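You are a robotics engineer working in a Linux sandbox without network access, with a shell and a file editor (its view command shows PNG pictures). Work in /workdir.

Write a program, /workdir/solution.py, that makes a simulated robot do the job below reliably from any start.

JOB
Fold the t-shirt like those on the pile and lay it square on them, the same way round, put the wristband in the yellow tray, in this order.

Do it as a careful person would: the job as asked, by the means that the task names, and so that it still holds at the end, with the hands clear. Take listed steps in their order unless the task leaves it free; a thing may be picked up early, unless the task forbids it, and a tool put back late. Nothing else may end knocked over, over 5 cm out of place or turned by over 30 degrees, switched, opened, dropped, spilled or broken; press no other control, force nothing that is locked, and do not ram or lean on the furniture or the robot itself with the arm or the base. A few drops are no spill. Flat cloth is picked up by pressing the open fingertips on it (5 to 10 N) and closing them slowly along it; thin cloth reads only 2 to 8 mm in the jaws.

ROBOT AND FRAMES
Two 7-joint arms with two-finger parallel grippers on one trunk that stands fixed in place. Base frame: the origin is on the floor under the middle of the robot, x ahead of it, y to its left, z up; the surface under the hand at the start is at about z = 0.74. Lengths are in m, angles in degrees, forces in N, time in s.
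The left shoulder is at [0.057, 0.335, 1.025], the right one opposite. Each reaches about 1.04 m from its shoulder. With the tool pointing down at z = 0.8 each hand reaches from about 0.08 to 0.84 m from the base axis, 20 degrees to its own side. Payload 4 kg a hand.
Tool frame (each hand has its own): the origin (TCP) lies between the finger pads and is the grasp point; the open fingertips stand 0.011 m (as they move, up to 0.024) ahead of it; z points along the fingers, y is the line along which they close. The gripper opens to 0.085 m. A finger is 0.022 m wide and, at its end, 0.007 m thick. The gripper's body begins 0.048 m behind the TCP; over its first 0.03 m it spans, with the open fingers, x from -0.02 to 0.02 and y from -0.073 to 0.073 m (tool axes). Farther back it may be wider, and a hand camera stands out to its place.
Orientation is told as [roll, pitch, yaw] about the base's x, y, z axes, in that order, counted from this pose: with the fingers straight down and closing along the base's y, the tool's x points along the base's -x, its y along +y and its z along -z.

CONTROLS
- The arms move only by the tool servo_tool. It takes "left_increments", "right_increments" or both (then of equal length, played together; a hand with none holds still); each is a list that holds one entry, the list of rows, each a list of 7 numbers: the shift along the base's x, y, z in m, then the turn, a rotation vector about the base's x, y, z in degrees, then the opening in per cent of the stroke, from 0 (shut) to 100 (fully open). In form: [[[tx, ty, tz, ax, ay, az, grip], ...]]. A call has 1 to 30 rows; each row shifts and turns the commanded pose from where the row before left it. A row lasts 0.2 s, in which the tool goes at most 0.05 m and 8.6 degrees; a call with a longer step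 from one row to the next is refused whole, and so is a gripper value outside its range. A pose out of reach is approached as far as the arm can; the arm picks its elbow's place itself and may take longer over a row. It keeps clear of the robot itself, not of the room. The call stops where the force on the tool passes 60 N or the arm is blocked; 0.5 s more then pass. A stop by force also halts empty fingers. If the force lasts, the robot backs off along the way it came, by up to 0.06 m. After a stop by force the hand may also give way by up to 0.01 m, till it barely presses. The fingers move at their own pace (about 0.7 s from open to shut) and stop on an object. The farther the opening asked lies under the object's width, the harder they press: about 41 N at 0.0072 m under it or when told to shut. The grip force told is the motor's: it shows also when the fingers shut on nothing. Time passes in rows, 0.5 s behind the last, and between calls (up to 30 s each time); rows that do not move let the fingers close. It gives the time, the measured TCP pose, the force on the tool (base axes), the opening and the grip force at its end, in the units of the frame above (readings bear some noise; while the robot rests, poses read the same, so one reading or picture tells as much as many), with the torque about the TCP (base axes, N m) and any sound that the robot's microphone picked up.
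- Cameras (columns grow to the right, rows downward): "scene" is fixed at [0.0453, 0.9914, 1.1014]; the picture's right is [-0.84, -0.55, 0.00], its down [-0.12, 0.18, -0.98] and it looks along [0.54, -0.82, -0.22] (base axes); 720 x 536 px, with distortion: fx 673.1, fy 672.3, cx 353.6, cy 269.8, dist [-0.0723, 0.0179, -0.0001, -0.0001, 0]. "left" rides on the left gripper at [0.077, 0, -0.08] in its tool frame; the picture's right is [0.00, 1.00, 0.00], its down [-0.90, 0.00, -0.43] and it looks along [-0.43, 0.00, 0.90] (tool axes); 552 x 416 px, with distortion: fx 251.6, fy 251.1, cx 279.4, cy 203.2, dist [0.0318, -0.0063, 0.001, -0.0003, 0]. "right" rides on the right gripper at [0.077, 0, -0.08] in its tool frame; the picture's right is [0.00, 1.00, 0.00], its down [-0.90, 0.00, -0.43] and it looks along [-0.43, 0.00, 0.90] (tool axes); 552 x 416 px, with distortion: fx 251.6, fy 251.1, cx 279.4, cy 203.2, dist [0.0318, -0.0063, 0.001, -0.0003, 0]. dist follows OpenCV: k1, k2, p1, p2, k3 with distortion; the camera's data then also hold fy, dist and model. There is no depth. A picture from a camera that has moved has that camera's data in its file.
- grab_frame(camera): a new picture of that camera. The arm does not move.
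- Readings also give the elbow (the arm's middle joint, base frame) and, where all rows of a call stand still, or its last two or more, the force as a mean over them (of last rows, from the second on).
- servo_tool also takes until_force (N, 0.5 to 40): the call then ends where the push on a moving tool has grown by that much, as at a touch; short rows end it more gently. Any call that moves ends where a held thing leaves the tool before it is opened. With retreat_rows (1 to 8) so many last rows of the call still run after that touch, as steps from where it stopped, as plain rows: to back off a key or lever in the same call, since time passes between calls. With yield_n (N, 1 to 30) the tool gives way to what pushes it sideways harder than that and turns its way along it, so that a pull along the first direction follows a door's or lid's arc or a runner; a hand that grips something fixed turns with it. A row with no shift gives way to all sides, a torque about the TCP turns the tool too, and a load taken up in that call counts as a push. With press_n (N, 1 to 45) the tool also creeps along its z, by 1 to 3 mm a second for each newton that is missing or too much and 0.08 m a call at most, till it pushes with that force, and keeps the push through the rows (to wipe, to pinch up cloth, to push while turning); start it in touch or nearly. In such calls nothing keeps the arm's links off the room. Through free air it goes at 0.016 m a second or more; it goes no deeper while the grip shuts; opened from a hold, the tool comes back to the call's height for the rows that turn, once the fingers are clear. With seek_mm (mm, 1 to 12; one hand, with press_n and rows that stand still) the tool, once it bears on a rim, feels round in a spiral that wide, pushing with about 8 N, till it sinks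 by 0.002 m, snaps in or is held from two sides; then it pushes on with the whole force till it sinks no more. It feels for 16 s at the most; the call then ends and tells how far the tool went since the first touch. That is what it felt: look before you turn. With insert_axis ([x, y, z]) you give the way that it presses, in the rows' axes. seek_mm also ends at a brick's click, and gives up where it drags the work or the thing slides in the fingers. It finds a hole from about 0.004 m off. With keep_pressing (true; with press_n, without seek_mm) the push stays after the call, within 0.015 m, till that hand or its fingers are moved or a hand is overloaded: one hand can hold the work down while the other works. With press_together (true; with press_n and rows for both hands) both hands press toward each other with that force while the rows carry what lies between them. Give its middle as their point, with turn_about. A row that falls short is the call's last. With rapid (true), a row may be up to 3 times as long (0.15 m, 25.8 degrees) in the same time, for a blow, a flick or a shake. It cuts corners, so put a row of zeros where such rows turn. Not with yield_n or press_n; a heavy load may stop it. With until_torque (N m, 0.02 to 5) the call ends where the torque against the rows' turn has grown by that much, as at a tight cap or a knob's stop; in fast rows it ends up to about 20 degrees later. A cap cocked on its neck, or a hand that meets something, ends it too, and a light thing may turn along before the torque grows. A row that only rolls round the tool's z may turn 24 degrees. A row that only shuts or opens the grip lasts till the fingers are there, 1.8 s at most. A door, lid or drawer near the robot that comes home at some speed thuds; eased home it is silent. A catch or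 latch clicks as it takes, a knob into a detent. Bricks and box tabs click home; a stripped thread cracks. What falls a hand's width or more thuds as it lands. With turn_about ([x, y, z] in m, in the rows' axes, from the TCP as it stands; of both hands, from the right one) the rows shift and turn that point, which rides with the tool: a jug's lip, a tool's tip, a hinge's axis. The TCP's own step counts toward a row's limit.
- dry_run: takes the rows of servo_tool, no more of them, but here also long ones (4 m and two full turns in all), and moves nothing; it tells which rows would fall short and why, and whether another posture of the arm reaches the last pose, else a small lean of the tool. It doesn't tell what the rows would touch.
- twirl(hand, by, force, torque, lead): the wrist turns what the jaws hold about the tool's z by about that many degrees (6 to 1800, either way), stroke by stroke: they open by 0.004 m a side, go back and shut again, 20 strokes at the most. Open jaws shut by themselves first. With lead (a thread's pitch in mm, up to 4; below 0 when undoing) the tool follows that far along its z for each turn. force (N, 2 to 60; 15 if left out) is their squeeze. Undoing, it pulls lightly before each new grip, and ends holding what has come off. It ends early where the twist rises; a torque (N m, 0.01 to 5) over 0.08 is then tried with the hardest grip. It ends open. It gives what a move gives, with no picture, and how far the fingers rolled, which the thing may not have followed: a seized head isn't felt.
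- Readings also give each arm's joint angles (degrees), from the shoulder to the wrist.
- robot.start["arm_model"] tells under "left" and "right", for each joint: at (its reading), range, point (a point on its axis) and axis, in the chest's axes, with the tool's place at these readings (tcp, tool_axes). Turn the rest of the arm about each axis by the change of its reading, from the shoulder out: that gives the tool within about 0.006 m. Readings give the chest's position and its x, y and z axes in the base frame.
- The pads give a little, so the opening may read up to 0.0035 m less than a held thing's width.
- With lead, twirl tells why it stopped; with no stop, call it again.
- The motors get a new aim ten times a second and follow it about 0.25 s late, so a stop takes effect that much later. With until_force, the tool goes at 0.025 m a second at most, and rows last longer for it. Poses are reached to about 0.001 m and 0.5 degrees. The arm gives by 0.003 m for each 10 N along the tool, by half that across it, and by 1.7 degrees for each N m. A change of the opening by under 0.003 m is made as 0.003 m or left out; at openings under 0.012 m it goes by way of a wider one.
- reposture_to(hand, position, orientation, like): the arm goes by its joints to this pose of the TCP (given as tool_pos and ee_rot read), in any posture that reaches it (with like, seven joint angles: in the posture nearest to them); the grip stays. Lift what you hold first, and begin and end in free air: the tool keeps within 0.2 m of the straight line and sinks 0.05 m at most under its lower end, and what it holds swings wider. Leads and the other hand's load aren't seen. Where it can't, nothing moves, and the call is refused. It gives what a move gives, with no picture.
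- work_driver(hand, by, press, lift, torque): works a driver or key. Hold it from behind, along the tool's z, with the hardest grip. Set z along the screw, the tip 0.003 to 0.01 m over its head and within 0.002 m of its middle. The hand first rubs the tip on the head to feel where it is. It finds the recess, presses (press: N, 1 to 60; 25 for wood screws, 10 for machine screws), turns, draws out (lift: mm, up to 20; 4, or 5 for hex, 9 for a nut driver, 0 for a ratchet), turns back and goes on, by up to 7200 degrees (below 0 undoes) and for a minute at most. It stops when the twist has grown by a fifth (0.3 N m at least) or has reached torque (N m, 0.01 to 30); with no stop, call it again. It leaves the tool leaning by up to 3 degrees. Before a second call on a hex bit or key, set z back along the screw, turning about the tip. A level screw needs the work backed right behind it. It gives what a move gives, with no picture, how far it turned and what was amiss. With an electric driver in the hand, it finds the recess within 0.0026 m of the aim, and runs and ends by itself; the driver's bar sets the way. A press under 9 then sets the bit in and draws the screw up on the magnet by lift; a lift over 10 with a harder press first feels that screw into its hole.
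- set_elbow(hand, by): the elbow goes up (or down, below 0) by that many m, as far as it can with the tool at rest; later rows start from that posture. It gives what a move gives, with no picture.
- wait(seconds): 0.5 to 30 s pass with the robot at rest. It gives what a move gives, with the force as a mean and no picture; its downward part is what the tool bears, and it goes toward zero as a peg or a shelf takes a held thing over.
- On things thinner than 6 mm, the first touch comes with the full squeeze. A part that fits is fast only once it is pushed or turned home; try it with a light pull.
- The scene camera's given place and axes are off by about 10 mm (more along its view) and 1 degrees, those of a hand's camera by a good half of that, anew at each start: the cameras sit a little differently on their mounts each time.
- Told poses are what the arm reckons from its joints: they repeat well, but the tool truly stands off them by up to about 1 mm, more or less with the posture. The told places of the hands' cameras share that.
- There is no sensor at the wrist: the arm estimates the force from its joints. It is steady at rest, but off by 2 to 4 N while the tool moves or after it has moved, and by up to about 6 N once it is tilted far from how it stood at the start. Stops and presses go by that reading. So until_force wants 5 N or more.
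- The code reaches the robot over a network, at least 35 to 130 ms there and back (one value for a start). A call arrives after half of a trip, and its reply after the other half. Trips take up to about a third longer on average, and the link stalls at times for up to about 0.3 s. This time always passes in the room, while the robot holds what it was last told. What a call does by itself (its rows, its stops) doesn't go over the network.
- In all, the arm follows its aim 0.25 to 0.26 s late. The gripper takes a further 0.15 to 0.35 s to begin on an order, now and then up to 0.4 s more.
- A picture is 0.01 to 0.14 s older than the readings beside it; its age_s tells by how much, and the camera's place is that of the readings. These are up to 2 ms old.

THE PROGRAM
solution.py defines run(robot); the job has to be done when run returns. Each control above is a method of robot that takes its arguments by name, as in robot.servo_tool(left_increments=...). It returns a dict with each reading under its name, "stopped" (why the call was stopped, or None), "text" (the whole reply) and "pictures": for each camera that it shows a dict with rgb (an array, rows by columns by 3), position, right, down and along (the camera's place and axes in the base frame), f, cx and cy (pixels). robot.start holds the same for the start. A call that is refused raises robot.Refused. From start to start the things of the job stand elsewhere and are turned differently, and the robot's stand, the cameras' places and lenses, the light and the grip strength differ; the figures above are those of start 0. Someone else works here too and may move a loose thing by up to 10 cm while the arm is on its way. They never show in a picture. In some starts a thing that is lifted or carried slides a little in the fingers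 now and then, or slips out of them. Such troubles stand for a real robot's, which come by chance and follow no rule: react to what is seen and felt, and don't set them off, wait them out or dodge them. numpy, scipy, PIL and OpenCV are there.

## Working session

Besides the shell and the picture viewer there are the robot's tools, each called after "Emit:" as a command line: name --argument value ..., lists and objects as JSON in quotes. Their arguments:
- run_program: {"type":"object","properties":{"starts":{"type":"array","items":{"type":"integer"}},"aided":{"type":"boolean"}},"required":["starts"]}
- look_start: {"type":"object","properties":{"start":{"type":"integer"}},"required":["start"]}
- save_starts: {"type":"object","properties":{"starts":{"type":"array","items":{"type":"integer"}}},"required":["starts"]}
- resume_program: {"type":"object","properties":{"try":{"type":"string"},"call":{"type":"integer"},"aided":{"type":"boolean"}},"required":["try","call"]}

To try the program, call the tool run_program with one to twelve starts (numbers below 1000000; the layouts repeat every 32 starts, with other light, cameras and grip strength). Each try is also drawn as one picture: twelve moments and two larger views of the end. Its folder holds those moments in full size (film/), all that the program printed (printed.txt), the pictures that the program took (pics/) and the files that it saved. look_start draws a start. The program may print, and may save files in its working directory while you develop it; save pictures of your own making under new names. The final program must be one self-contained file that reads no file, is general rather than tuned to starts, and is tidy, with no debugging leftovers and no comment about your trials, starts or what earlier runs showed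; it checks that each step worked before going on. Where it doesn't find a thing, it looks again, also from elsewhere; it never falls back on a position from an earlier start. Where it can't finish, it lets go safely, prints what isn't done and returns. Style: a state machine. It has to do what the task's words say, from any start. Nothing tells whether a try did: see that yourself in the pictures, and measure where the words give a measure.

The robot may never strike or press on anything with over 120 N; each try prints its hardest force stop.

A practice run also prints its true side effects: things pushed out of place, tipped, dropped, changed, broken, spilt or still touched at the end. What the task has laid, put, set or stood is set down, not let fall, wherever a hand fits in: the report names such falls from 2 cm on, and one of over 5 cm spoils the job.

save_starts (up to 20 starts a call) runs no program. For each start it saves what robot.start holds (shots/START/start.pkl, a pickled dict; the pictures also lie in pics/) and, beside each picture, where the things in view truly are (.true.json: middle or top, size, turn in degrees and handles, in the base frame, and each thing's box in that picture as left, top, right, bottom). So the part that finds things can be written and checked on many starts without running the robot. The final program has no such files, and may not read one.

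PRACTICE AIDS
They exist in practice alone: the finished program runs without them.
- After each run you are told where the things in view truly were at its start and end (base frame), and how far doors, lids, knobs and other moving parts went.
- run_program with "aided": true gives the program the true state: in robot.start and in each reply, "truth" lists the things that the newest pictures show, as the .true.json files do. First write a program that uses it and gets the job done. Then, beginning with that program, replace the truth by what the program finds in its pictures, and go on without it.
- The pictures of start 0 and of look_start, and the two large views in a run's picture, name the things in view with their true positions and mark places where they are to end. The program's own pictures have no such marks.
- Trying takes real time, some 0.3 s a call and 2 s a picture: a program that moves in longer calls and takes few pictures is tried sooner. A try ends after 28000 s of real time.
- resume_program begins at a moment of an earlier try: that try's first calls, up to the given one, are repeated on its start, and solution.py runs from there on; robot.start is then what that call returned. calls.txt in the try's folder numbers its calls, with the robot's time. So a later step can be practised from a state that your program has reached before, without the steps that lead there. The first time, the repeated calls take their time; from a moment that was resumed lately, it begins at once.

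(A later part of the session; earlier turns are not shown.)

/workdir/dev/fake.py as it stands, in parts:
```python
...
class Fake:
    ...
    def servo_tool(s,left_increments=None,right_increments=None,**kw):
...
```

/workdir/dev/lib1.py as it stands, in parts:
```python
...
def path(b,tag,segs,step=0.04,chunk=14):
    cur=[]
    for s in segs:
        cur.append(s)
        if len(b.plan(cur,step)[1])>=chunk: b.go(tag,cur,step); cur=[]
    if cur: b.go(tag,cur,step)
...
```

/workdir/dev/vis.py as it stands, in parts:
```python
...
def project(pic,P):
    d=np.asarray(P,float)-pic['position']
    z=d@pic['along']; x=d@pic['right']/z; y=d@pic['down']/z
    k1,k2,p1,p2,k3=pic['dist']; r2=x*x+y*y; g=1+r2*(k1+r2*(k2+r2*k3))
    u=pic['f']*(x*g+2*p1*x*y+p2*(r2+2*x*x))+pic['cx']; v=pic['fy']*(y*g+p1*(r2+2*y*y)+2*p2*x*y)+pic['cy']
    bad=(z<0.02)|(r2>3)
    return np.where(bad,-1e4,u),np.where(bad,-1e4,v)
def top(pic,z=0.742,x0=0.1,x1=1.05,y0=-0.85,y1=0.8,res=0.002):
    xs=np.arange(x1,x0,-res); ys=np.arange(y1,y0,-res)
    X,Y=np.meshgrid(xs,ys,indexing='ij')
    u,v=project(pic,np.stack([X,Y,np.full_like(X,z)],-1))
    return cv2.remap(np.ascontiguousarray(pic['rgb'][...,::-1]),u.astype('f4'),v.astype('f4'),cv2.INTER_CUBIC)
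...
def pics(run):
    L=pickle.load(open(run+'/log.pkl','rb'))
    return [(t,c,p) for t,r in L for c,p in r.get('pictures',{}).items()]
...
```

```bash
mkdir -p /workdir/src && cd /workdir && cat > src/a_head.py <<'E'
"""Fold the t-shirt like those on the pile, lay it on them, then put the wristband in the yellow tray.

The shirt lies face down with its collar away from the robot. It is folded in three two-handed moves:
  1. its left side is carried right over, which turns it face up with one side folded under;
  2. it is lifted along the other fold line, so that the free side hangs, and laid down on that side;
  3. the strip is lifted across its middle and laid on the pile, collar end first.
Each move is aimed from a fresh top view made by the hand cameras, and checked in the next one.
"""
import math

import cv2
import numpy as np
from scipy import ndimage
from scipy.optimize import least_squares
from scipy.spatial import cKDTree
from scipy.spatial.transform import Rotation

HANDS = ("left", "right")
SHOULDER = {"left": np.array([0.057, 0.335, 1.025]), "right": np.array([0.057, -0.335, 1.025])}
TABLE = 0.74            # height of the table top
CLOTH = 0.742           # height of flat cloth
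PILE_TOP = 0.779        # height of the pile
TIP = 0.0245            # from the TCP to the ends of the shut fingers
WRIST = TIP + 0.309     # from the ends of the shut fingers to the wrist centre
STROKE = 0.085
UP = np.array([0.0, 0.0, 1.0])


class Setback(Exception):
    """A step did not work out."""


def unit(vector):
    vector = np.asarray(vector, float)
    return vector / np.linalg.norm(vector)


class Frame:
    """A frame on the table: u runs along its heading, v to the left of that."""

    def __init__(self, origin, yaw):
        self.origin = np.array(origin[:2], float)
        self.yaw = yaw
        self.axes = np.array([[math.cos(yaw), math.sin(yaw)], [-math.sin(yaw), math.cos(yaw)]])

    def at(self, u, v, z=TABLE):
        return np.append(self.origin + np.array([u, v]) @ self.axes, z)

    def local(self, points):
        return (np.asarray(points)[..., :2] - self.origin) @ self.axes.T

    def moved(self, u, v, turn=0.0):
        return Frame(self.at(u, v), self.yaw + turn)


E
cat > src/b_sight.py <<'E'
# ---------------------------------------------------------------------------------------------- sight

FINGERS = np.array([(240, 225), (322, 225), (345, 275), (385, 275), (552, 392), (552, 416), (0, 416), (0, 377),
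                    (160, 275), (215, 275)], np.int32)      # where the shut gripper hides the picture
BLUE_LEVEL = 0.125
CELL = 0.002


class View:
    """One picture of a hand camera, taken with the gripper shut, as maps of how blue, yellow and red it is."""

    def __init__(self, hand, picture):
        self.hand = hand
        self.picture = picture
        rgb = cv2.GaussianBlur(picture["rgb"].astype(np.float32), (0, 0), 0.7)
        self.free = cv2.fillPoly(np.ones(rgb.shape[:2], np.uint8), [FINGERS], 0).astype(bool)
        pixels = rgb[self.free] + 2
        pale = pixels[np.ptp(np.log(pixels), axis=1) < 0.3]
        white = np.full(3, 200.0, np.float32)
        if len(pale) > 2000:
            white = np.median(pale[pale.sum(1) >= np.percentile(pale.sum(1), 60)], axis=0)
        red, green, blue = np.moveaxis(rgb / white, 2, 0)
        self.maps = {"blue": (blue - red) / (blue + red + 0.03),
                     "yellow": (np.minimum(red, green) - blue) / (green + blue + 0.1),
                     "red": (red - np.maximum(green, blue)) / (red + green + 0.1),
                     "light": (red + green + blue) / 3}
        self.matrix = np.array([[picture["f"], 0, picture["cx"]], [0, picture["fy"], picture["cy"]], [0, 0, 1]])

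    def pose(self, mount):
        """The camera's place and axes, set right by its mount's shift and turn."""
        axes = np.column_stack([self.picture[name] for name in ("right", "down", "along")])
        return self.picture["position"] + axes @ mount[:3], axes @ Rotation.from_rotvec(mount[3:]).as_matrix()

    def project(self, points, mount):
        place, axes = self.pose(mount)
        seen = (points - place) @ axes
        depth = np.maximum(seen[..., 2], 1e-3)
        x, y = seen[..., 0] / depth, seen[..., 1] / depth
        k1, k2, p1, p2, k3 = self.picture["dist"]
        r2 = x * x + y * y
        gain = 1 + r2 * (k1 + r2 * (k2 + r2 * k3))
        column = self.matrix[0, 0] * (x * gain + 2 * p1 * x * y + p2 * (r2 + 2 * x * x)) + self.matrix[0, 2]
        row = self.matrix[1, 1] * (y * gain + p1 * (r2 + 2 * y * y) + 2 * p2 * x * y) + self.matrix[1, 2]
        return np.where(r2 < 2.2, column, -9).astype(np.float32), np.where(r2 < 2.2, row, -9).astype(np.float32)

    def rays(self, pixels):
        flat = cv2.undistortPoints(pixels.reshape(-1, 1, 2).astype(float), self.matrix, np.array(self.picture["dist"]))
        return np.column_stack([flat.reshape(-1, 2), np.ones(len(pixels))])

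    def ground(self, rays, mount, height):
        place, axes = self.pose(mount)
        along = rays @ axes.T
        return place[:2] + along[:, :2] * ((height - place[2]) / np.minimum(along[:, 2], -0.05))[:, None]

    def cloth_edges(self):
        """Rays through edges between cloth and bare table, and through points just outside of them."""
        blue = self.maps["blue"]
        outlines, _ = cv2.findContours((blue > BLUE_LEVEL).astype(np.uint8), cv2.RETR_LIST, cv2.CHAIN_APPROX_NONE)
        pixels = np.vstack([np.zeros((0, 2), int)] + [line[::3, 0] for line in outlines if len(line) > 100])
        inner = cv2.erode(self.free.astype(np.uint8), np.ones((13, 13)), borderValue=0).astype(bool)
        pixels = pixels[inner[pixels[:, 1], pixels[:, 0]]].astype(float)

        def sample(image, at):
            return ndimage.map_coordinates(image, at.T[::-1], order=1)

        slope = np.column_stack([sample(ndimage.gaussian_filter(blue, 2, order=order), pixels)
                                 for order in ((0, 1), (1, 0))])
        outward = -slope / (np.linalg.norm(slope, axis=1, keepdims=True) + 1e-9)
        for _ in range(4):
            pixels = pixels + outward * np.clip((sample(blue, pixels) - BLUE_LEVEL) / 0.12, -0.7, 0.7)[:, None]
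        bare = sample(self.maps["light"], pixels + 4 * outward) > 0.7
        along = outward[bare] @ np.array([[0, 1], [-1, 0]])
        return self.rays(pixels[bare]), self.rays(pixels[bare] + along)


class TopView:
    """Several views laid together on a level plane; rows run along x and columns along y."""

    def __init__(self, views, mounts, height=CLOTH):
        xs, ys = np.arange(0.1, 1.1, CELL), np.arange(-0.95, 0.95, CELL)
        self.xy = np.stack(np.meshgrid(xs, ys, indexing="ij"), -1)
        points = np.dstack([self.xy, np.full(self.xy.shape[:2], height)])
        total = np.full(self.xy.shape[:2], 1e-9)
        self.maps = {name: np.zeros_like(total) for name in views[0].maps}
        for view in views:
            columns, rows = view.project(points, mounts[view.hand])
            place, _ = view.pose(mounts[view.hand])
            margin = cv2.distanceTransform(np.pad(view.free, 1).astype(np.uint8), cv2.DIST_L2, 3)[1:-1, 1:-1]
            weight = cv2.remap(np.clip((margin - 2) / 12, 0, 1), columns, rows, cv2.INTER_LINEAR)
            weight = weight * ((place[2] - height) / np.linalg.norm(points - place, axis=2)) ** 16
            total += weight
            for name, image in view.maps.items():
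                self.maps[name] += weight * cv2.remap(image, columns, rows, cv2.INTER_LINEAR)
        self.seen = total > 1e-6
        self.maps = {name: image / total for name, image in self.maps.items()}

    def patches(self, mask, least_area):
        """The connected parts of a mask, with their holes filled, largest first."""
        mask = ndimage.binary_opening(ndimage.binary_fill_holes(mask), iterations=1)
        labels, count = ndimage.label(mask)
        areas = np.bincount(labels.ravel(), minlength=count + 1)[1:] * CELL ** 2
        return [labels == index + 1 for index in np.argsort(-areas) if areas[index] >= least_area]

    def cloths(self):
        blue = ndimage.binary_opening(self.maps["blue"] > BLUE_LEVEL, iterations=1)
        return self.patches(blue, 0.04)

    def whole(self, mask):
        """Whether all round a patch was in view."""
        rim = ndimage.binary_dilation(mask, iterations=3) & ~mask
        return self.seen[rim].mean() > 0.99


def calibrate(views, shirt_points):
    """How each camera sits on its mount: the shift and turn that lay the flat shirt's edges in all views together."""
    spread = np.tile([0.006] * 3 + [math.radians(0.6)] * 3, 2)
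    shirt = cKDTree(shirt_points[::7])

    def mounts(guess):
        return dict(zip(HANDS, (guess * spread).reshape(2, 6)))

    def laid(guess, which):
        return [view.ground(rays[which], mounts(guess)[view.hand], CLOTH) for view, rays in zip(views, edges)]

    edges = []
    for view in views:
        rays = view.cloth_edges()
        near = shirt.query(view.ground(rays[0], np.zeros(6), CLOTH))[0] < 0.025
        edges.append([part[near] for part in rays])
    guess = np.zeros(12)
    for reach in (0.035, 0.02, 0.01, 0.006):
        points = laid(guess, 0)
        ways = [ahead - here for ahead, here in zip(laid(guess, 1), points)]
        ways = np.vstack(ways)
        ways /= np.linalg.norm(ways, axis=1, keepdims=True)
        owner = np.concatenate([np.full(len(part), index) for index, part in enumerate(points)])
        points = np.vstack(points)
        pairs = []
        for index in np.unique(owner):
            own, others = np.flatnonzero(owner == index), np.flatnonzero(owner != index)
            pairs.append(np.column_stack([others, own[cKDTree(points[own]).query(points[others])[1]]]))
        first, second = np.vstack(pairs).T
        gap = points[first] - points[second]
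        match = ((np.linalg.norm(gap, axis=1) < reach) & ((ways[first] * ways[second]).sum(1) > 0.95)
                 & (np.abs((gap * ways[second]).sum(1)) < 0.006))
        first, second = first[match], second[match]
        if len(first) < 200:
            raise Setback("too little of the shirt's outline is in view")
        across = ways[second] @ np.array([[0, 1], [-1, 0]])

        def misfit(trial):
            places = np.vstack(laid(trial, 0))
            return np.concatenate([((places[first] - places[second]) * across).sum(1), trial * 0.003])

        guess = least_squares(misfit, guess, loss="soft_l1", f_scale=reach / 5).x
    return mounts(guess)


E
cat > /tmp/v.py <<'E'
import sys,time,json; sys.path.insert(0,'dev')
from vis import pics
exec(open('src/a_head.py').read()+open('src/b_sight.py').read())
Z={h:np.zeros(6) for h in HANDS}
np.set_printoptions(precision=1,suppress=True,linewidth=200)
def truth(n):
    for c in('scene','left','right'):
        for t in json.load(open(f'/workdir/shots/{n}/pics/000_{c}.true.json'))['things']:
            if 'anti' in t['name']: return t
for tags in (sys.argv[1:]):
  tags=tags.split(',')
  for n in (6,8,9,12,13,25,30,0):
    A=[(t,View(c,p)) for t,c,p in pics('runs/009_start%d'%n)]
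    V=[v for t,v in A if t in tags]; t0=time.process_time()
    T=TopView(V,Z); m=T.cloths()[0]; M=calibrate(V,T.xy[m]); t1=time.process_time()-t0
    T=TopView([v for t,v in A if t in('near','far')],M); m=T.cloths()[0]
    t=truth(n); c=np.array(t['own_corners']); o=(c[0]+c[1])/2; d=np.array(t['neck'])-o; F=Frame(o,math.atan2(d[1],d[0]))
    uv=F.local(T.xy[m]); sl=lambda a,b:uv[(uv[:,0]>a)&(uv[:,0]<b),1]
    e=[(np.percentile(sl(a,a+.05),99.8)+np.percentile(sl(a,a+.05),.2))/2 for a in(.05,.33)]+[np.ptp(np.percentile(sl(.2,.25),[.2,99.8]))]
    mid=uv[abs(uv[:,1])<.02,0]
    print(n,'v',np.array(e)*1000,'u',np.percentile(mid,[.2,99.8])*1000,'%.1f'%(uv[:,0].max()*1000),[np.r_[M[h][:3]*1000,np.degrees(M[h][3:])] for h in HANDS],'%.1fs'%t1)
E
python3 /tmp/v.py out,near,far,in,low,mid,pile near,far,in near,far,out
```

```text
6 v [  1.   1. 500.] u [ -3. 683.] 707.0 [array([-1.8,  4.7, -5.9, -0.2, -0.1,  0.2]), array([ 9.4,  5.7, -9.1,  0.1, -0.4,  0.4])] 1.4s
8 v [  1.   1. 494.] u [ -7. 679.] 705.0 [array([ 1.4, -2.2,  1.1,  0.6,  0.4, -0.5]), array([-8.5,  0.6,  0.9, -0.2, -0.4, -0.3])] 1.5s
9 v [  1.5   1.2 494.1] u [  0.1 680.1] 702.9 [array([ 1. , -3.2, -5.5,  0. , -0.2,  0.3]), array([ 0.8, -3.4,  4.7, -0.8,  0.3, -0.3])] 1.4s
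12 v [  0.   0. 496.] u [ -5. 679.] 705.0 [array([ 5.4, -1.1,  9.5,  0.6,  0.1, -0.3]), array([ 2.3,  0.8,  3.6, -1.2, -0.6, -0.4])] 1.6s
13 v [  0.6  -0.1 495.7] u [ -0.  676.7] 693.5 [array([-2.8,  3.3, -9.5, -0.1,  0.3, -0.2]), array([-1.4, -2.4, -5.6, -0.2, -0.1,  0.2])] 1.9s
25 v [  1.1   0.8 493.5] u [ -4.2 676.3] 698.8 [array([ 6. , -2.4, 13.5, -0.5, -0.2, -0.4]), array([-2.4, -0.6,  8.2, -0.6,  0.7,  0.4])] 1.4s
30 v [  0.   1. 490.] u [  1. 679.] 703.0 [array([ 0.6,  4.1, -6.5,  0.2,  0.3,  0.4]), array([-2. , -1.4, -0.5, -1.1,  0. , -0.5])] 1.4s
0 v [ -1.  -1. 494.] u [ -1. 679.] 703.0 [array([ 1.3, -3.2, 11.6,  0.1,  0.7, -0.5]), array([-1.9,  4.4,  5.3,  0.4, -0.5,  0.2])] 1.7s
6 v [  1.   1. 498.] u [ -5. 683.] 707.0 [array([-1.8,  4.9, -6.7, -0.2, -0.1,  0.3]), array([ 5.9,  8. , -9.9,  0.3, -0.2,  0.5])] 0.6s
8 v [  0.   0. 492.] u [ -7. 679.] 703.0 [array([ 4. , -1. ,  0.1,  0.7,  0.2, -0.6]), array([-9.4,  0.5,  1.3, -0.1, -0.3, -0.3])] 0.7s
9 v [  0.4   0.7 493.9] u [  0.1 680.1] 702.9 [array([ 5.5, -2.1, -6. ,  0.1, -0.5,  0.2]), array([ 3.2, -1. ,  7.1, -0.6,  0.1, -0.3])] 0.7s
12 v [  0.   0. 496.] u [ -5. 679.] 703.0 [array([ 5.6, -0.4,  9.8,  0.7,  0.1, -0.3]), array([ 2.8,  2.2,  3.9, -1.1, -0.6, -0.4])] 0.7s
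13 v [  0.5  -0.1 496.3] u [ -0.9 677.5] 693.5 [array([-4. ,  5.4, -9.5,  0. ,  0.4, -0.2]), array([-1.2, -0.7, -6.4, -0.1, -0.1,  0.2])] 0.7s
25 v [  1.    0.6 493.3] u [ -4.2 676.3] 698.8 [array([ 8. , -1.6, 13.2, -0.5, -0.4, -0.3]), array([-1.6,  0.6,  8.7, -0.5,  0.6,  0.4])] 0.6s
30 v [  2.   2. 492.] u [  1. 679.] 703.0 [array([ 1.1,  5.6, -4.6,  0.3,  0.2,  0.3]), array([-6.7,  1.4,  1.9, -0.8,  0.3, -0.3])] 0.6s
0 v [  0.  -1. 492.] u [ -1. 679.] 703.0 [array([ 3.3, -3.6, 10.9,  0.1,  0.5, -0.5]), array([-2. ,  4.1,  6.1,  0.4, -0.5,  0.3])] 0.6s
6 v [  1.   0. 498.] u [ -3. 683.] 707.0 [array([-1.2,  6.7, -5.5, -0. , -0.1,  0.2]), array([  5.6,   4.6, -10.2,   0.1,  -0.1,   0.4])] 0.6s
8 v [  0.   0. 494.] u [ -7. 679.] 705.0 [array([ 4. , -1.5, -0.6,  0.7,  0.2, -0.5]), array([-9.4,  1. ,  1.1, -0.1, -0.3, -0.2])] 0.6s
9 v [  1.6   1.2 493.7] u [  0.2 680. ] 701.9 [array([ 0.2, -3.5, -4.5,  0.1, -0.1,  0.4]), array([ 0.2, -1.5,  5.9, -0.7,  0.3, -0.2])] 0.6s
12 v [  1.   1. 494.] u [ -5. 679.] 703.0 [array([ 3.9, -1. , 10.3,  0.7,  0.2, -0.3]), array([ 0.7,  2.5,  2.7, -1. , -0.5, -0.3])] 0.5s
13 v [  0.9   0.2 494.3] u [  0.1 677.9] 695.4 [array([-1.6,  5.3, -9.3,  0.1,  0.2, -0.3]), array([-6.2, -0.9, -7. , -0.1,  0.3,  0.3])] 0.6s
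25 v [  1.1   0.7 493.2] u [ -6.2 676. ] 698.8 [array([ 5.2, -2. , 14.1, -0.5, -0.1, -0.3]), array([-3.4,  2.5,  6.5, -0.4,  0.8,  0.5])] 0.6s
30 v [  0.   0. 492.] u [ -1. 679.] 703.0 [array([ 2.7,  4.5, -7.5,  0.2,  0.1,  0.4]), array([-2.5,  1.5,  0.8, -0.8,  0.1, -0.2])] 0.8s
0 v [ -1.  -1. 494.] u [  1. 681.] 705.0 [array([ 4.3, -3.8,  9.9,  0.1,  0.5, -0.5]), array([-3.1,  4. ,  5.4,  0.4, -0.3,  0.3])] 1.1s
```

```bash
cd /workdir
cat > src/c_measure.py <<'E'
# ---------------------------------------------------------------------------------------------- measuring

def outline_of(top, mask):
    grown = ndimage.binary_dilation(mask)
    return top.xy[grown & ~mask]


def edge_line(points, start, end, side):
    """The line v = offset + slope * u along the left (side 1) or right (side -1) edge of an outline."""
    places = []
    for u in np.arange(start, end, 0.01):
        cut = points[np.abs(points[:, 0] - u) < 0.004, 1]
        if len(cut):
            places.append((u, side * np.max(side * cut)))
    if len(places) < 8:
        raise Setback("an edge of the cloth is missing in the picture")
    u, v = np.array(places).T
    return least_squares(lambda line: line[0] + line[1] * u - v, [np.median(v), 0], loss="cauchy", f_scale=0.003).x


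def centred(frame, outline, start, end):
    """The frame turned and shifted onto the middle line between an outline's two sides, and their distance."""
    for _ in range(2):
        left, right = (edge_line(frame.local(outline), start, end, side) for side in (1, -1))
        offset, slope = (left + right) / 2
        frame = frame.moved(0, offset, math.atan(slope))
    return frame, (left - right) @ [1, (start + end) / 2]


def near_end(points, half_width):
    """Where an outline ends toward the robot, over its middle part."""
    cuts = [points[np.abs(points[:, 1] - v) < 0.005, 0] for v in np.linspace(-half_width, half_width, 15)]
    return float(np.median([cut.min() for cut in cuts if len(cut)]))


def emblem_in(top, mask):
    """The middle of the yellow print on a shirt's front, or None."""
    prints = top.patches(mask & (top.maps["yellow"] > 0.15), 0.0012)
    return top.xy[prints[0]].mean(0) if prints else None


class FlatShirt:
    """The shirt as it lies spread out; its frame starts in the middle of the hem."""

    def __init__(self, top, mask):
        outline = outline_of(top, mask)
        start = Frame((np.percentile(outline[:, 0], 2), np.median(outline[:, 1])), 0.0)
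        frame, self.width = centred(start, outline, 0.08, 0.36)
        self.frame = frame.moved(near_end(frame.local(outline), 0.4 * self.width), 0)
        points = self.frame.local(outline)
        self.length = points[:, 0].max()
        upper = points[points[:, 0] > self.length / 2]
        tips = [upper[side * upper[:, 1] > np.max(side * upper[:, 1]) - 0.004].mean(0) for side in (1, -1)]
        self.sleeve_tip = tips[0]
        self.face_up = emblem_in(top, mask) is not None
        self.spread = abs(tips[0][1] + tips[1][1]) < 0.04 and tips[0][1] > 0.6 * self.width and top.whole(mask)


class Pile:
    """The folded shirts; their frame starts in the middle of the folded edge and heads for the collar."""

    def __init__(self, top, mask):
        outline = outline_of(top, mask)
        start = Frame((np.percentile(outline[:, 0], 2), np.median(outline[:, 1])), 0.0)
        frame, self.width = centred(start, outline, 0.04, 0.28)
        self.frame = frame.moved(near_end(frame.local(outline), 0.35 * self.width), 0)
        self.length = self.frame.local(outline)[:, 0].max()
        self.outline = outline
        self.emblem = emblem_in(top, mask)


class TurnedShirt:
    """The shirt face up with its left side folded under, and perhaps its right side too."""

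    def __init__(self, top, mask, flat):
        self.outline = outline_of(top, mask)
        self.emblem = emblem_in(top, mask)
        if self.emblem is None:
            raise Setback("the shirt does not show its front")
        frame = Frame(self.emblem, 0.0)
        for _ in range(2):
            left, right = (edge_line(frame.local(self.outline), -0.4, -0.14, side) for side in (1, -1))
            self.narrow = (left - right) @ [1, -0.27] < 0.68 * flat.width
            middle = (left + right) / 2 if self.narrow else right + [flat.width / 2, 0]
            frame = frame.moved(0, 0, math.atan2(-(middle @ [1, -0.36]), 0.36))
        points = frame.local(self.outline)
        self.frame = frame.moved(points[np.abs(points[:, 1]) < 0.11, 0].max() - flat.length, 0)
        points = self.frame.local(self.outline)
        self.hem = near_end(points, 0.1)
        self.left, self.right = (edge_line(points, 0.08, 0.62 if self.narrow or side > 0 else 0.38, side)
                                 for side in (1, -1))


E
cat > src/d_arms.py <<'E'
# ---------------------------------------------------------------------------------------------- arms

def aim(azimuth, tilt=0.0):
    """Tool axes with the camera on the side of the azimuth and the fingers leaning that way (degrees)."""
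    return Rotation.from_euler("ZY", [azimuth, -tilt], degrees=True).as_matrix() @ np.diag([1.0, -1.0, -1.0])


def turned(axes, about, degrees):
    return Rotation.from_rotvec(unit(about) * degrees, degrees=True).as_matrix() @ axes


def wrist_of(tip, axes):
    return tip - WRIST * axes[:, 2]


def within_reach(hand, tip, axes):
    """The axes leant by the least that leaves the wrist neither too near to the shoulder nor too far from it."""
    distance = np.linalg.norm(tip - SHOULDER[hand])
    outward = (tip - SHOULDER[hand]) / distance
    angle = math.acos(np.clip(outward @ axes[:, 2], -1, 1))
    least, most = (math.acos(np.clip((distance ** 2 + WRIST ** 2 - span ** 2) / (2 * distance * WRIST), -1, 1))
                   for span in (0.285, 0.712))
    change = np.clip(angle, least, most) - angle
    return turned(axes, np.cross(outward, axes[:, 2]), math.degrees(change)) if change else axes


def upright(hand, tip, azimuth, wanted=0):
    """Tool axes at this azimuth, with the tilt nearest to the wanted one that the arm reaches and has room for."""
    inward = 1 if hand == "right" else -1
    for tilt in sorted(range(-40, 66), key=lambda value: abs(value - wanted)):
        wrist = wrist_of(tip, aim(azimuth, tilt))
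        crowds_other_arm = inward * wrist[1] > 0.15 and wrist[0] < 0.45
        if 0.29 <= np.linalg.norm(wrist - SHOULDER[hand]) <= 0.705 and not crowds_other_arm:
            return aim(azimuth, tilt)
    return aim(azimuth, 55)


class Goal:
    """Where a hand's fingertips go, how it is turned and how far it opens; what is left out stays as it is."""

    def __init__(self, tip=None, axes=None, opening=None):
        self.tip = None if tip is None else np.array(tip, float)
        self.axes = axes
        self.opening = opening

    def after(self, before):
        return Goal(*(old if new is None else new for new, old in zip(vars(self).values(), vars(before).values())))


class Arms:
    """Moves the fingertips along straight lines between goals."""

    def __init__(self, robot):
        self.robot = robot
        self.reading = dict(robot.start)
        self.now = {hand: self.measured(hand) for hand in HANDS}

    def measured(self, hand):
        axes = Rotation.from_euler("xyz", self.reading[hand + "_ee_rot"], degrees=True).as_matrix()
        axes = axes @ np.diag([-1.0, 1.0, -1.0])
        return Goal(self.reading[hand + "_tool_pos"] + TIP * axes[:, 2], axes, self.opening(hand))

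    def opening(self, hand):
        return self.reading[hand + "_opening"]

    def tip(self, hand):
        return self.now[hand].tip.copy()

    def axes(self, hand):
        return self.now[hand].axes

    @staticmethod
    def row(before, after):
        shift = (after.tip - TIP * after.axes[:, 2]) - (before.tip - TIP * before.axes[:, 2])
        turn = Rotation.from_matrix(after.axes @ before.axes.T).as_rotvec(degrees=True)
        return [float(value) for value in (*shift, *turn, np.clip(100 * after.opening / STROKE, 0, 100))]

    def steps(self, start, goals, stride, rows):
        """The poses of both hands, row by row, from a start to the next goals."""
        ends = {hand: goals[hand].after(start[hand]) for hand in HANDS if hand in goals}
        rows = max([rows] + [math.ceil(np.linalg.norm(end.tip - start[hand].tip) / stride - 1e-6)
                             for hand, end in ends.items()])
        for count in range(rows, 120):
            poses = [start]
            for part in np.arange(1, count + 1) / count:
                pose = dict(start)
                for hand, end in ends.items():
                    begin = start[hand]
                    tip = begin.tip + part * (end.tip - begin.tip)
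                    turn = Rotation.from_matrix(end.axes @ begin.axes.T).as_rotvec()
                    axes = within_reach(hand, tip, Rotation.from_rotvec(part * turn).as_matrix() @ begin.axes)
                    pose[hand] = Goal(tip, axes, begin.opening + part * (end.opening - begin.opening))
                poses.append(pose)
            table = np.array([self.row(a[hand], b[hand]) for a, b in zip(poses, poses[1:]) for hand in ends])
            if np.linalg.norm(table[:, :3], axis=1).max() < 0.0495 and np.linalg.norm(table[:, 3:6], axis=1).max() < 8.5:
                return poses[1:]
        raise Setback("a move cannot be planned")

    def move(self, *waypoints, stride=0.045, per_call=30, **options):
        """Goes through waypoints, each a dict of a goal for each hand that moves and perhaps a least row count."""
        poses = [self.now]
        for goals in waypoints:
            poses += self.steps(poses[-1], goals, stride, goals.get("rows", 1))
        hands = [hand for hand in HANDS if any(hand in goals for goals in waypoints)]
        calls = math.ceil((len(poses) - 1) / per_call)
        for batch in np.array_split(np.arange(1, len(poses)), calls):
            rows = {hand + "_increments": [[self.row(poses[i - 1][hand], poses[i][hand]) for i in batch]]
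                    for hand in hands}
            reply = self.robot.servo_tool(**rows, **options)
            self.reading.update(reply)
            self.now = dict(poses[batch[-1]])
            astray = max(np.linalg.norm(self.measured(hand).tip - self.tip(hand)) for hand in hands)
            if reply["stopped"] or astray > 0.012:
                for hand in hands:
                    here = self.measured(hand)
                    self.now[hand] = Goal(here.tip, here.axes, self.now[hand].opening)
                raise Setback("a move ended early: %s" % (reply["stopped"] or "out of reach"))

    def face_cameras_outward(self):
        """Rolls both wrists to the middle of their range, which leaves the cameras on the far side of the hands."""
        turns = {}
        for hand, sense in zip(HANDS, (1, -1)):
            axes = self.axes(hand)
            azimuth = math.degrees(math.atan2(axes[1, 0], axes[0, 0]))
            wound = sense * self.reading[hand + "_joint angles"][6]
            turns[hand] = azimuth, min((-azimuth - 360, -azimuth, 360 - azimuth), key=lambda turn: abs(turn - wound))
        self.move(*({hand: Goal(None, aim(azimuth + part * turn), 0.0) for hand, (azimuth, turn) in turns.items()}
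                    for part in (0.5, 1.0)))


E
cat > /tmp/v.py <<'E'
import sys,time,json; sys.path.insert(0,'dev')
from vis import pics
exec(''.join(open('src/'+f).read() for f in('a_head.py','b_sight.py','c_measure.py')))
Z={h:np.zeros(6) for h in HANDS}
np.set_printoptions(precision=3,suppress=True,linewidth=200)
for n in (6,8,9,12,13,25,30,0):
    A=[(t,View(c,p)) for t,c,p in pics('runs/009_start%d'%n)]
    V=[v for t,v in A if t in ('out','near','far')]
    T=TopView(V,Z); m=T.cloths()[0]; M=calibrate(V,T.xy[m]); T=TopView(V,M); F=FlatShirt(T,T.cloths()[0])
    print(n,F.frame.origin,'%.1f'%math.degrees(F.frame.yaw),'w %.3f l %.3f'%(F.width,F.length),F.sleeve_tip,F.face_up,F.spread)
    for tag in('mid','out'):
        T=TopView([v for t,v in A if t==tag and v.hand=='right'],M,0.775)
        ms=[m for m in T.cloths() if emblem_in(T,m) is not None]
        if not ms: continue
        P=Pile(T,ms[0]); print('     pile',tag,P.frame.at(0.186,0)[:2],'%.1f'%math.degrees(P.frame.yaw),'w %.3f l %.3f'%(P.width,P.length),P.frame.local(P.emblem),P.emblem,T.whole(ms[0]))
    T=TopView(V,M,0.76)
    print('     tray',[(T.xy[m].mean(0),round(m.sum()*4e-6,4)) for m in T.patches(T.maps['yellow']>0.25,0.001)],'band',[(T.xy[m].mean(0),round(m.sum()*4e-6,4)) for m in T.patches(T.maps['red']>0.15,0.0003)])
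E
python3 /tmp/v.py
```

```text
6 [ 0.278 -0.028] -0.2 w 0.501 l 0.714 [0.535 0.381] False True
     pile mid [ 0.511 -0.567] 3.3 w 0.278 l 0.333 [0.14  0.002] [ 0.465 -0.568] False
     pile out [ 0.483 -0.571] 3.4 w 0.276 l 0.359 [0.167 0.001] [ 0.464 -0.571] False
     tray [(array([ 0.747, -0.512]), np.float64(0.0168)), (array([ 0.468, -0.567]), np.float64(0.0014))] band [(array([0.682, 0.444]), np.float64(0.0026))]
8 [0.174 0.021] -0.1 w 0.497 l 0.716 [0.538 0.378] False True
     pile out [ 0.38  -0.468] 0.5 w 0.275 l 0.363 [0.167 0.002] [ 0.361 -0.466] False
     tray [(array([ 0.647, -0.459]), np.float64(0.016)), (array([ 0.362, -0.461]), np.float64(0.0013))] band [(array([0.585, 0.402]), np.float64(0.0027))]
9 [0.242 0.223] -1.9 w 0.498 l 0.706 [0.531 0.378] False True
     pile mid [ 0.434 -0.368] 0.4 w 0.277 l 0.358 [0.165 0.003] [ 0.413 -0.365] False
     pile out [ 0.436 -0.415] -0.6 w 0.187 l 0.358 [0.163 0.049] [ 0.414 -0.366] False
     tray [(array([ 0.696, -0.309]), np.float64(0.0167)), (array([ 0.931, -0.64 ]), np.float64(0.0044)), (array([ 0.412, -0.363]), np.float64(0.0016))] band [(array([0.617, 0.583]), np.float64(0.0024))]
12 [0.228 0.171] -0.1 w 0.498 l 0.710 [0.535 0.379] False True
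     pile mid [ 0.43  -0.346] 0.4 w 0.280 l 0.362 [0.168 0.004] [ 0.412 -0.342] False
     tray [(array([ 0.696, -0.311]), np.float64(0.0168)), (array([ 0.931, -0.641]), np.float64(0.0045)), (array([ 0.414, -0.339]), np.float64(0.0011))] band [(array([0.614, 0.712]), np.float64(0.0026))]
13 [0.306 0.083] -2.7 w 0.499 l 0.700 [0.529 0.377] False True
     pile mid [ 0.512 -0.482] 2.8 w 0.276 l 0.329 [0.136 0.002] [ 0.462 -0.482] False
     pile out [ 0.483 -0.486] 2.8 w 0.276 l 0.358 [0.166 0.002] [ 0.463 -0.485] True
     tray [(array([ 0.746, -0.459]), np.float64(0.0169)), (array([ 0.466, -0.479]), np.float64(0.0014))] band [(array([0.66 , 0.442]), np.float64(0.0025))]
25 [0.166 0.194] 2.0 w 0.498 l 0.709 [0.532 0.376] False True
     pile mid [ 0.396 -0.367] 0.3 w 0.279 l 0.348 [0.152 0.003] [ 0.362 -0.365] False
     pile out [ 0.376 -0.369] -0.3 w 0.278 l 0.368 [0.172 0.005] [ 0.362 -0.364] False
     tray [(array([ 0.645, -0.31 ]), np.float64(0.0169)), (array([ 0.879, -0.641]), np.float64(0.0042))] band [(array([0.71 , 0.605]), np.float64(0.0026))]
30 [ 0.23 -0.03] 0.0 w 0.496 l 0.708 [0.532 0.378] False True
     pile mid [ 0.424 -0.621] 17.8 w 0.121 l 0.388 [0.185 0.043] [ 0.41  -0.581] False
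     pile out [ 0.431 -0.574] 1.3 w 0.263 l 0.357 [ 0.164 -0.004] [ 0.409 -0.578] False
     tray [(array([ 0.694, -0.509]), np.float64(0.0162)), (array([ 0.407, -0.578]), np.float64(0.0019))] band [(array([0.625, 0.409]), np.float64(0.0025))]
0 [0.232 0.019] 0.0 w 0.498 l 0.708 [0.531 0.379] False True
     pile mid [ 0.512 -0.517] 1.2 w 0.275 l 0.281 [0.088 0.002] [ 0.414 -0.517] False
     pile out [ 0.434 -0.519] 1.1 w 0.275 l 0.357 [0.165 0.001] [ 0.413 -0.518] True
     tray [(array([ 0.696, -0.462]), np.float64(0.0167)), (array([ 0.411, -0.516]), np.float64(0.002))] band [(array([0.669, 0.461]), np.float64(0.0026))]
```

```bash
cd /workdir && ls -la src dev
```

```text
dev:
total 40
drwxr-xr-x 2 agent agent 4096 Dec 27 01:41 .
drwxr-xr-x 9 agent agent 4096 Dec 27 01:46 ..
-rw-r--r-- 1 agent agent 3753 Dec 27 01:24 exp3.py
-rw-r--r-- 1 agent agent  573 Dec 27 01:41 exp4.py
-rw-r--r-- 1 agent agent 1984 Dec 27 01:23 fake.py
-rw-r--r-- 1 agent agent 2124 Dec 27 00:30 lib0.py
-rw-r--r-- 1 agent agent 7738 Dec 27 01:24 lib1.py
-rw-r--r-- 1 agent agent  540 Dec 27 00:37 mont.py
-rw-r--r-- 1 agent agent 1781 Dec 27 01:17 vis.py

src:
total 40
drwxr-xr-x 2 agent agent 4096 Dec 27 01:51 .
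drwxr-xr-x 9 agent agent 4096 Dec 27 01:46 ..
-rw-r--r-- 1 agent agent 2005 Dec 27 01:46 a_head.py
-rw-r--r-- 1 agent agent 8275 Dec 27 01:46 b_sight.py
-rw-r--r-- 1 agent agent 4313 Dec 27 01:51 c_measure.py
-rw-r--r-- 1 agent agent 6495 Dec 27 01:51 d_arms.py
```

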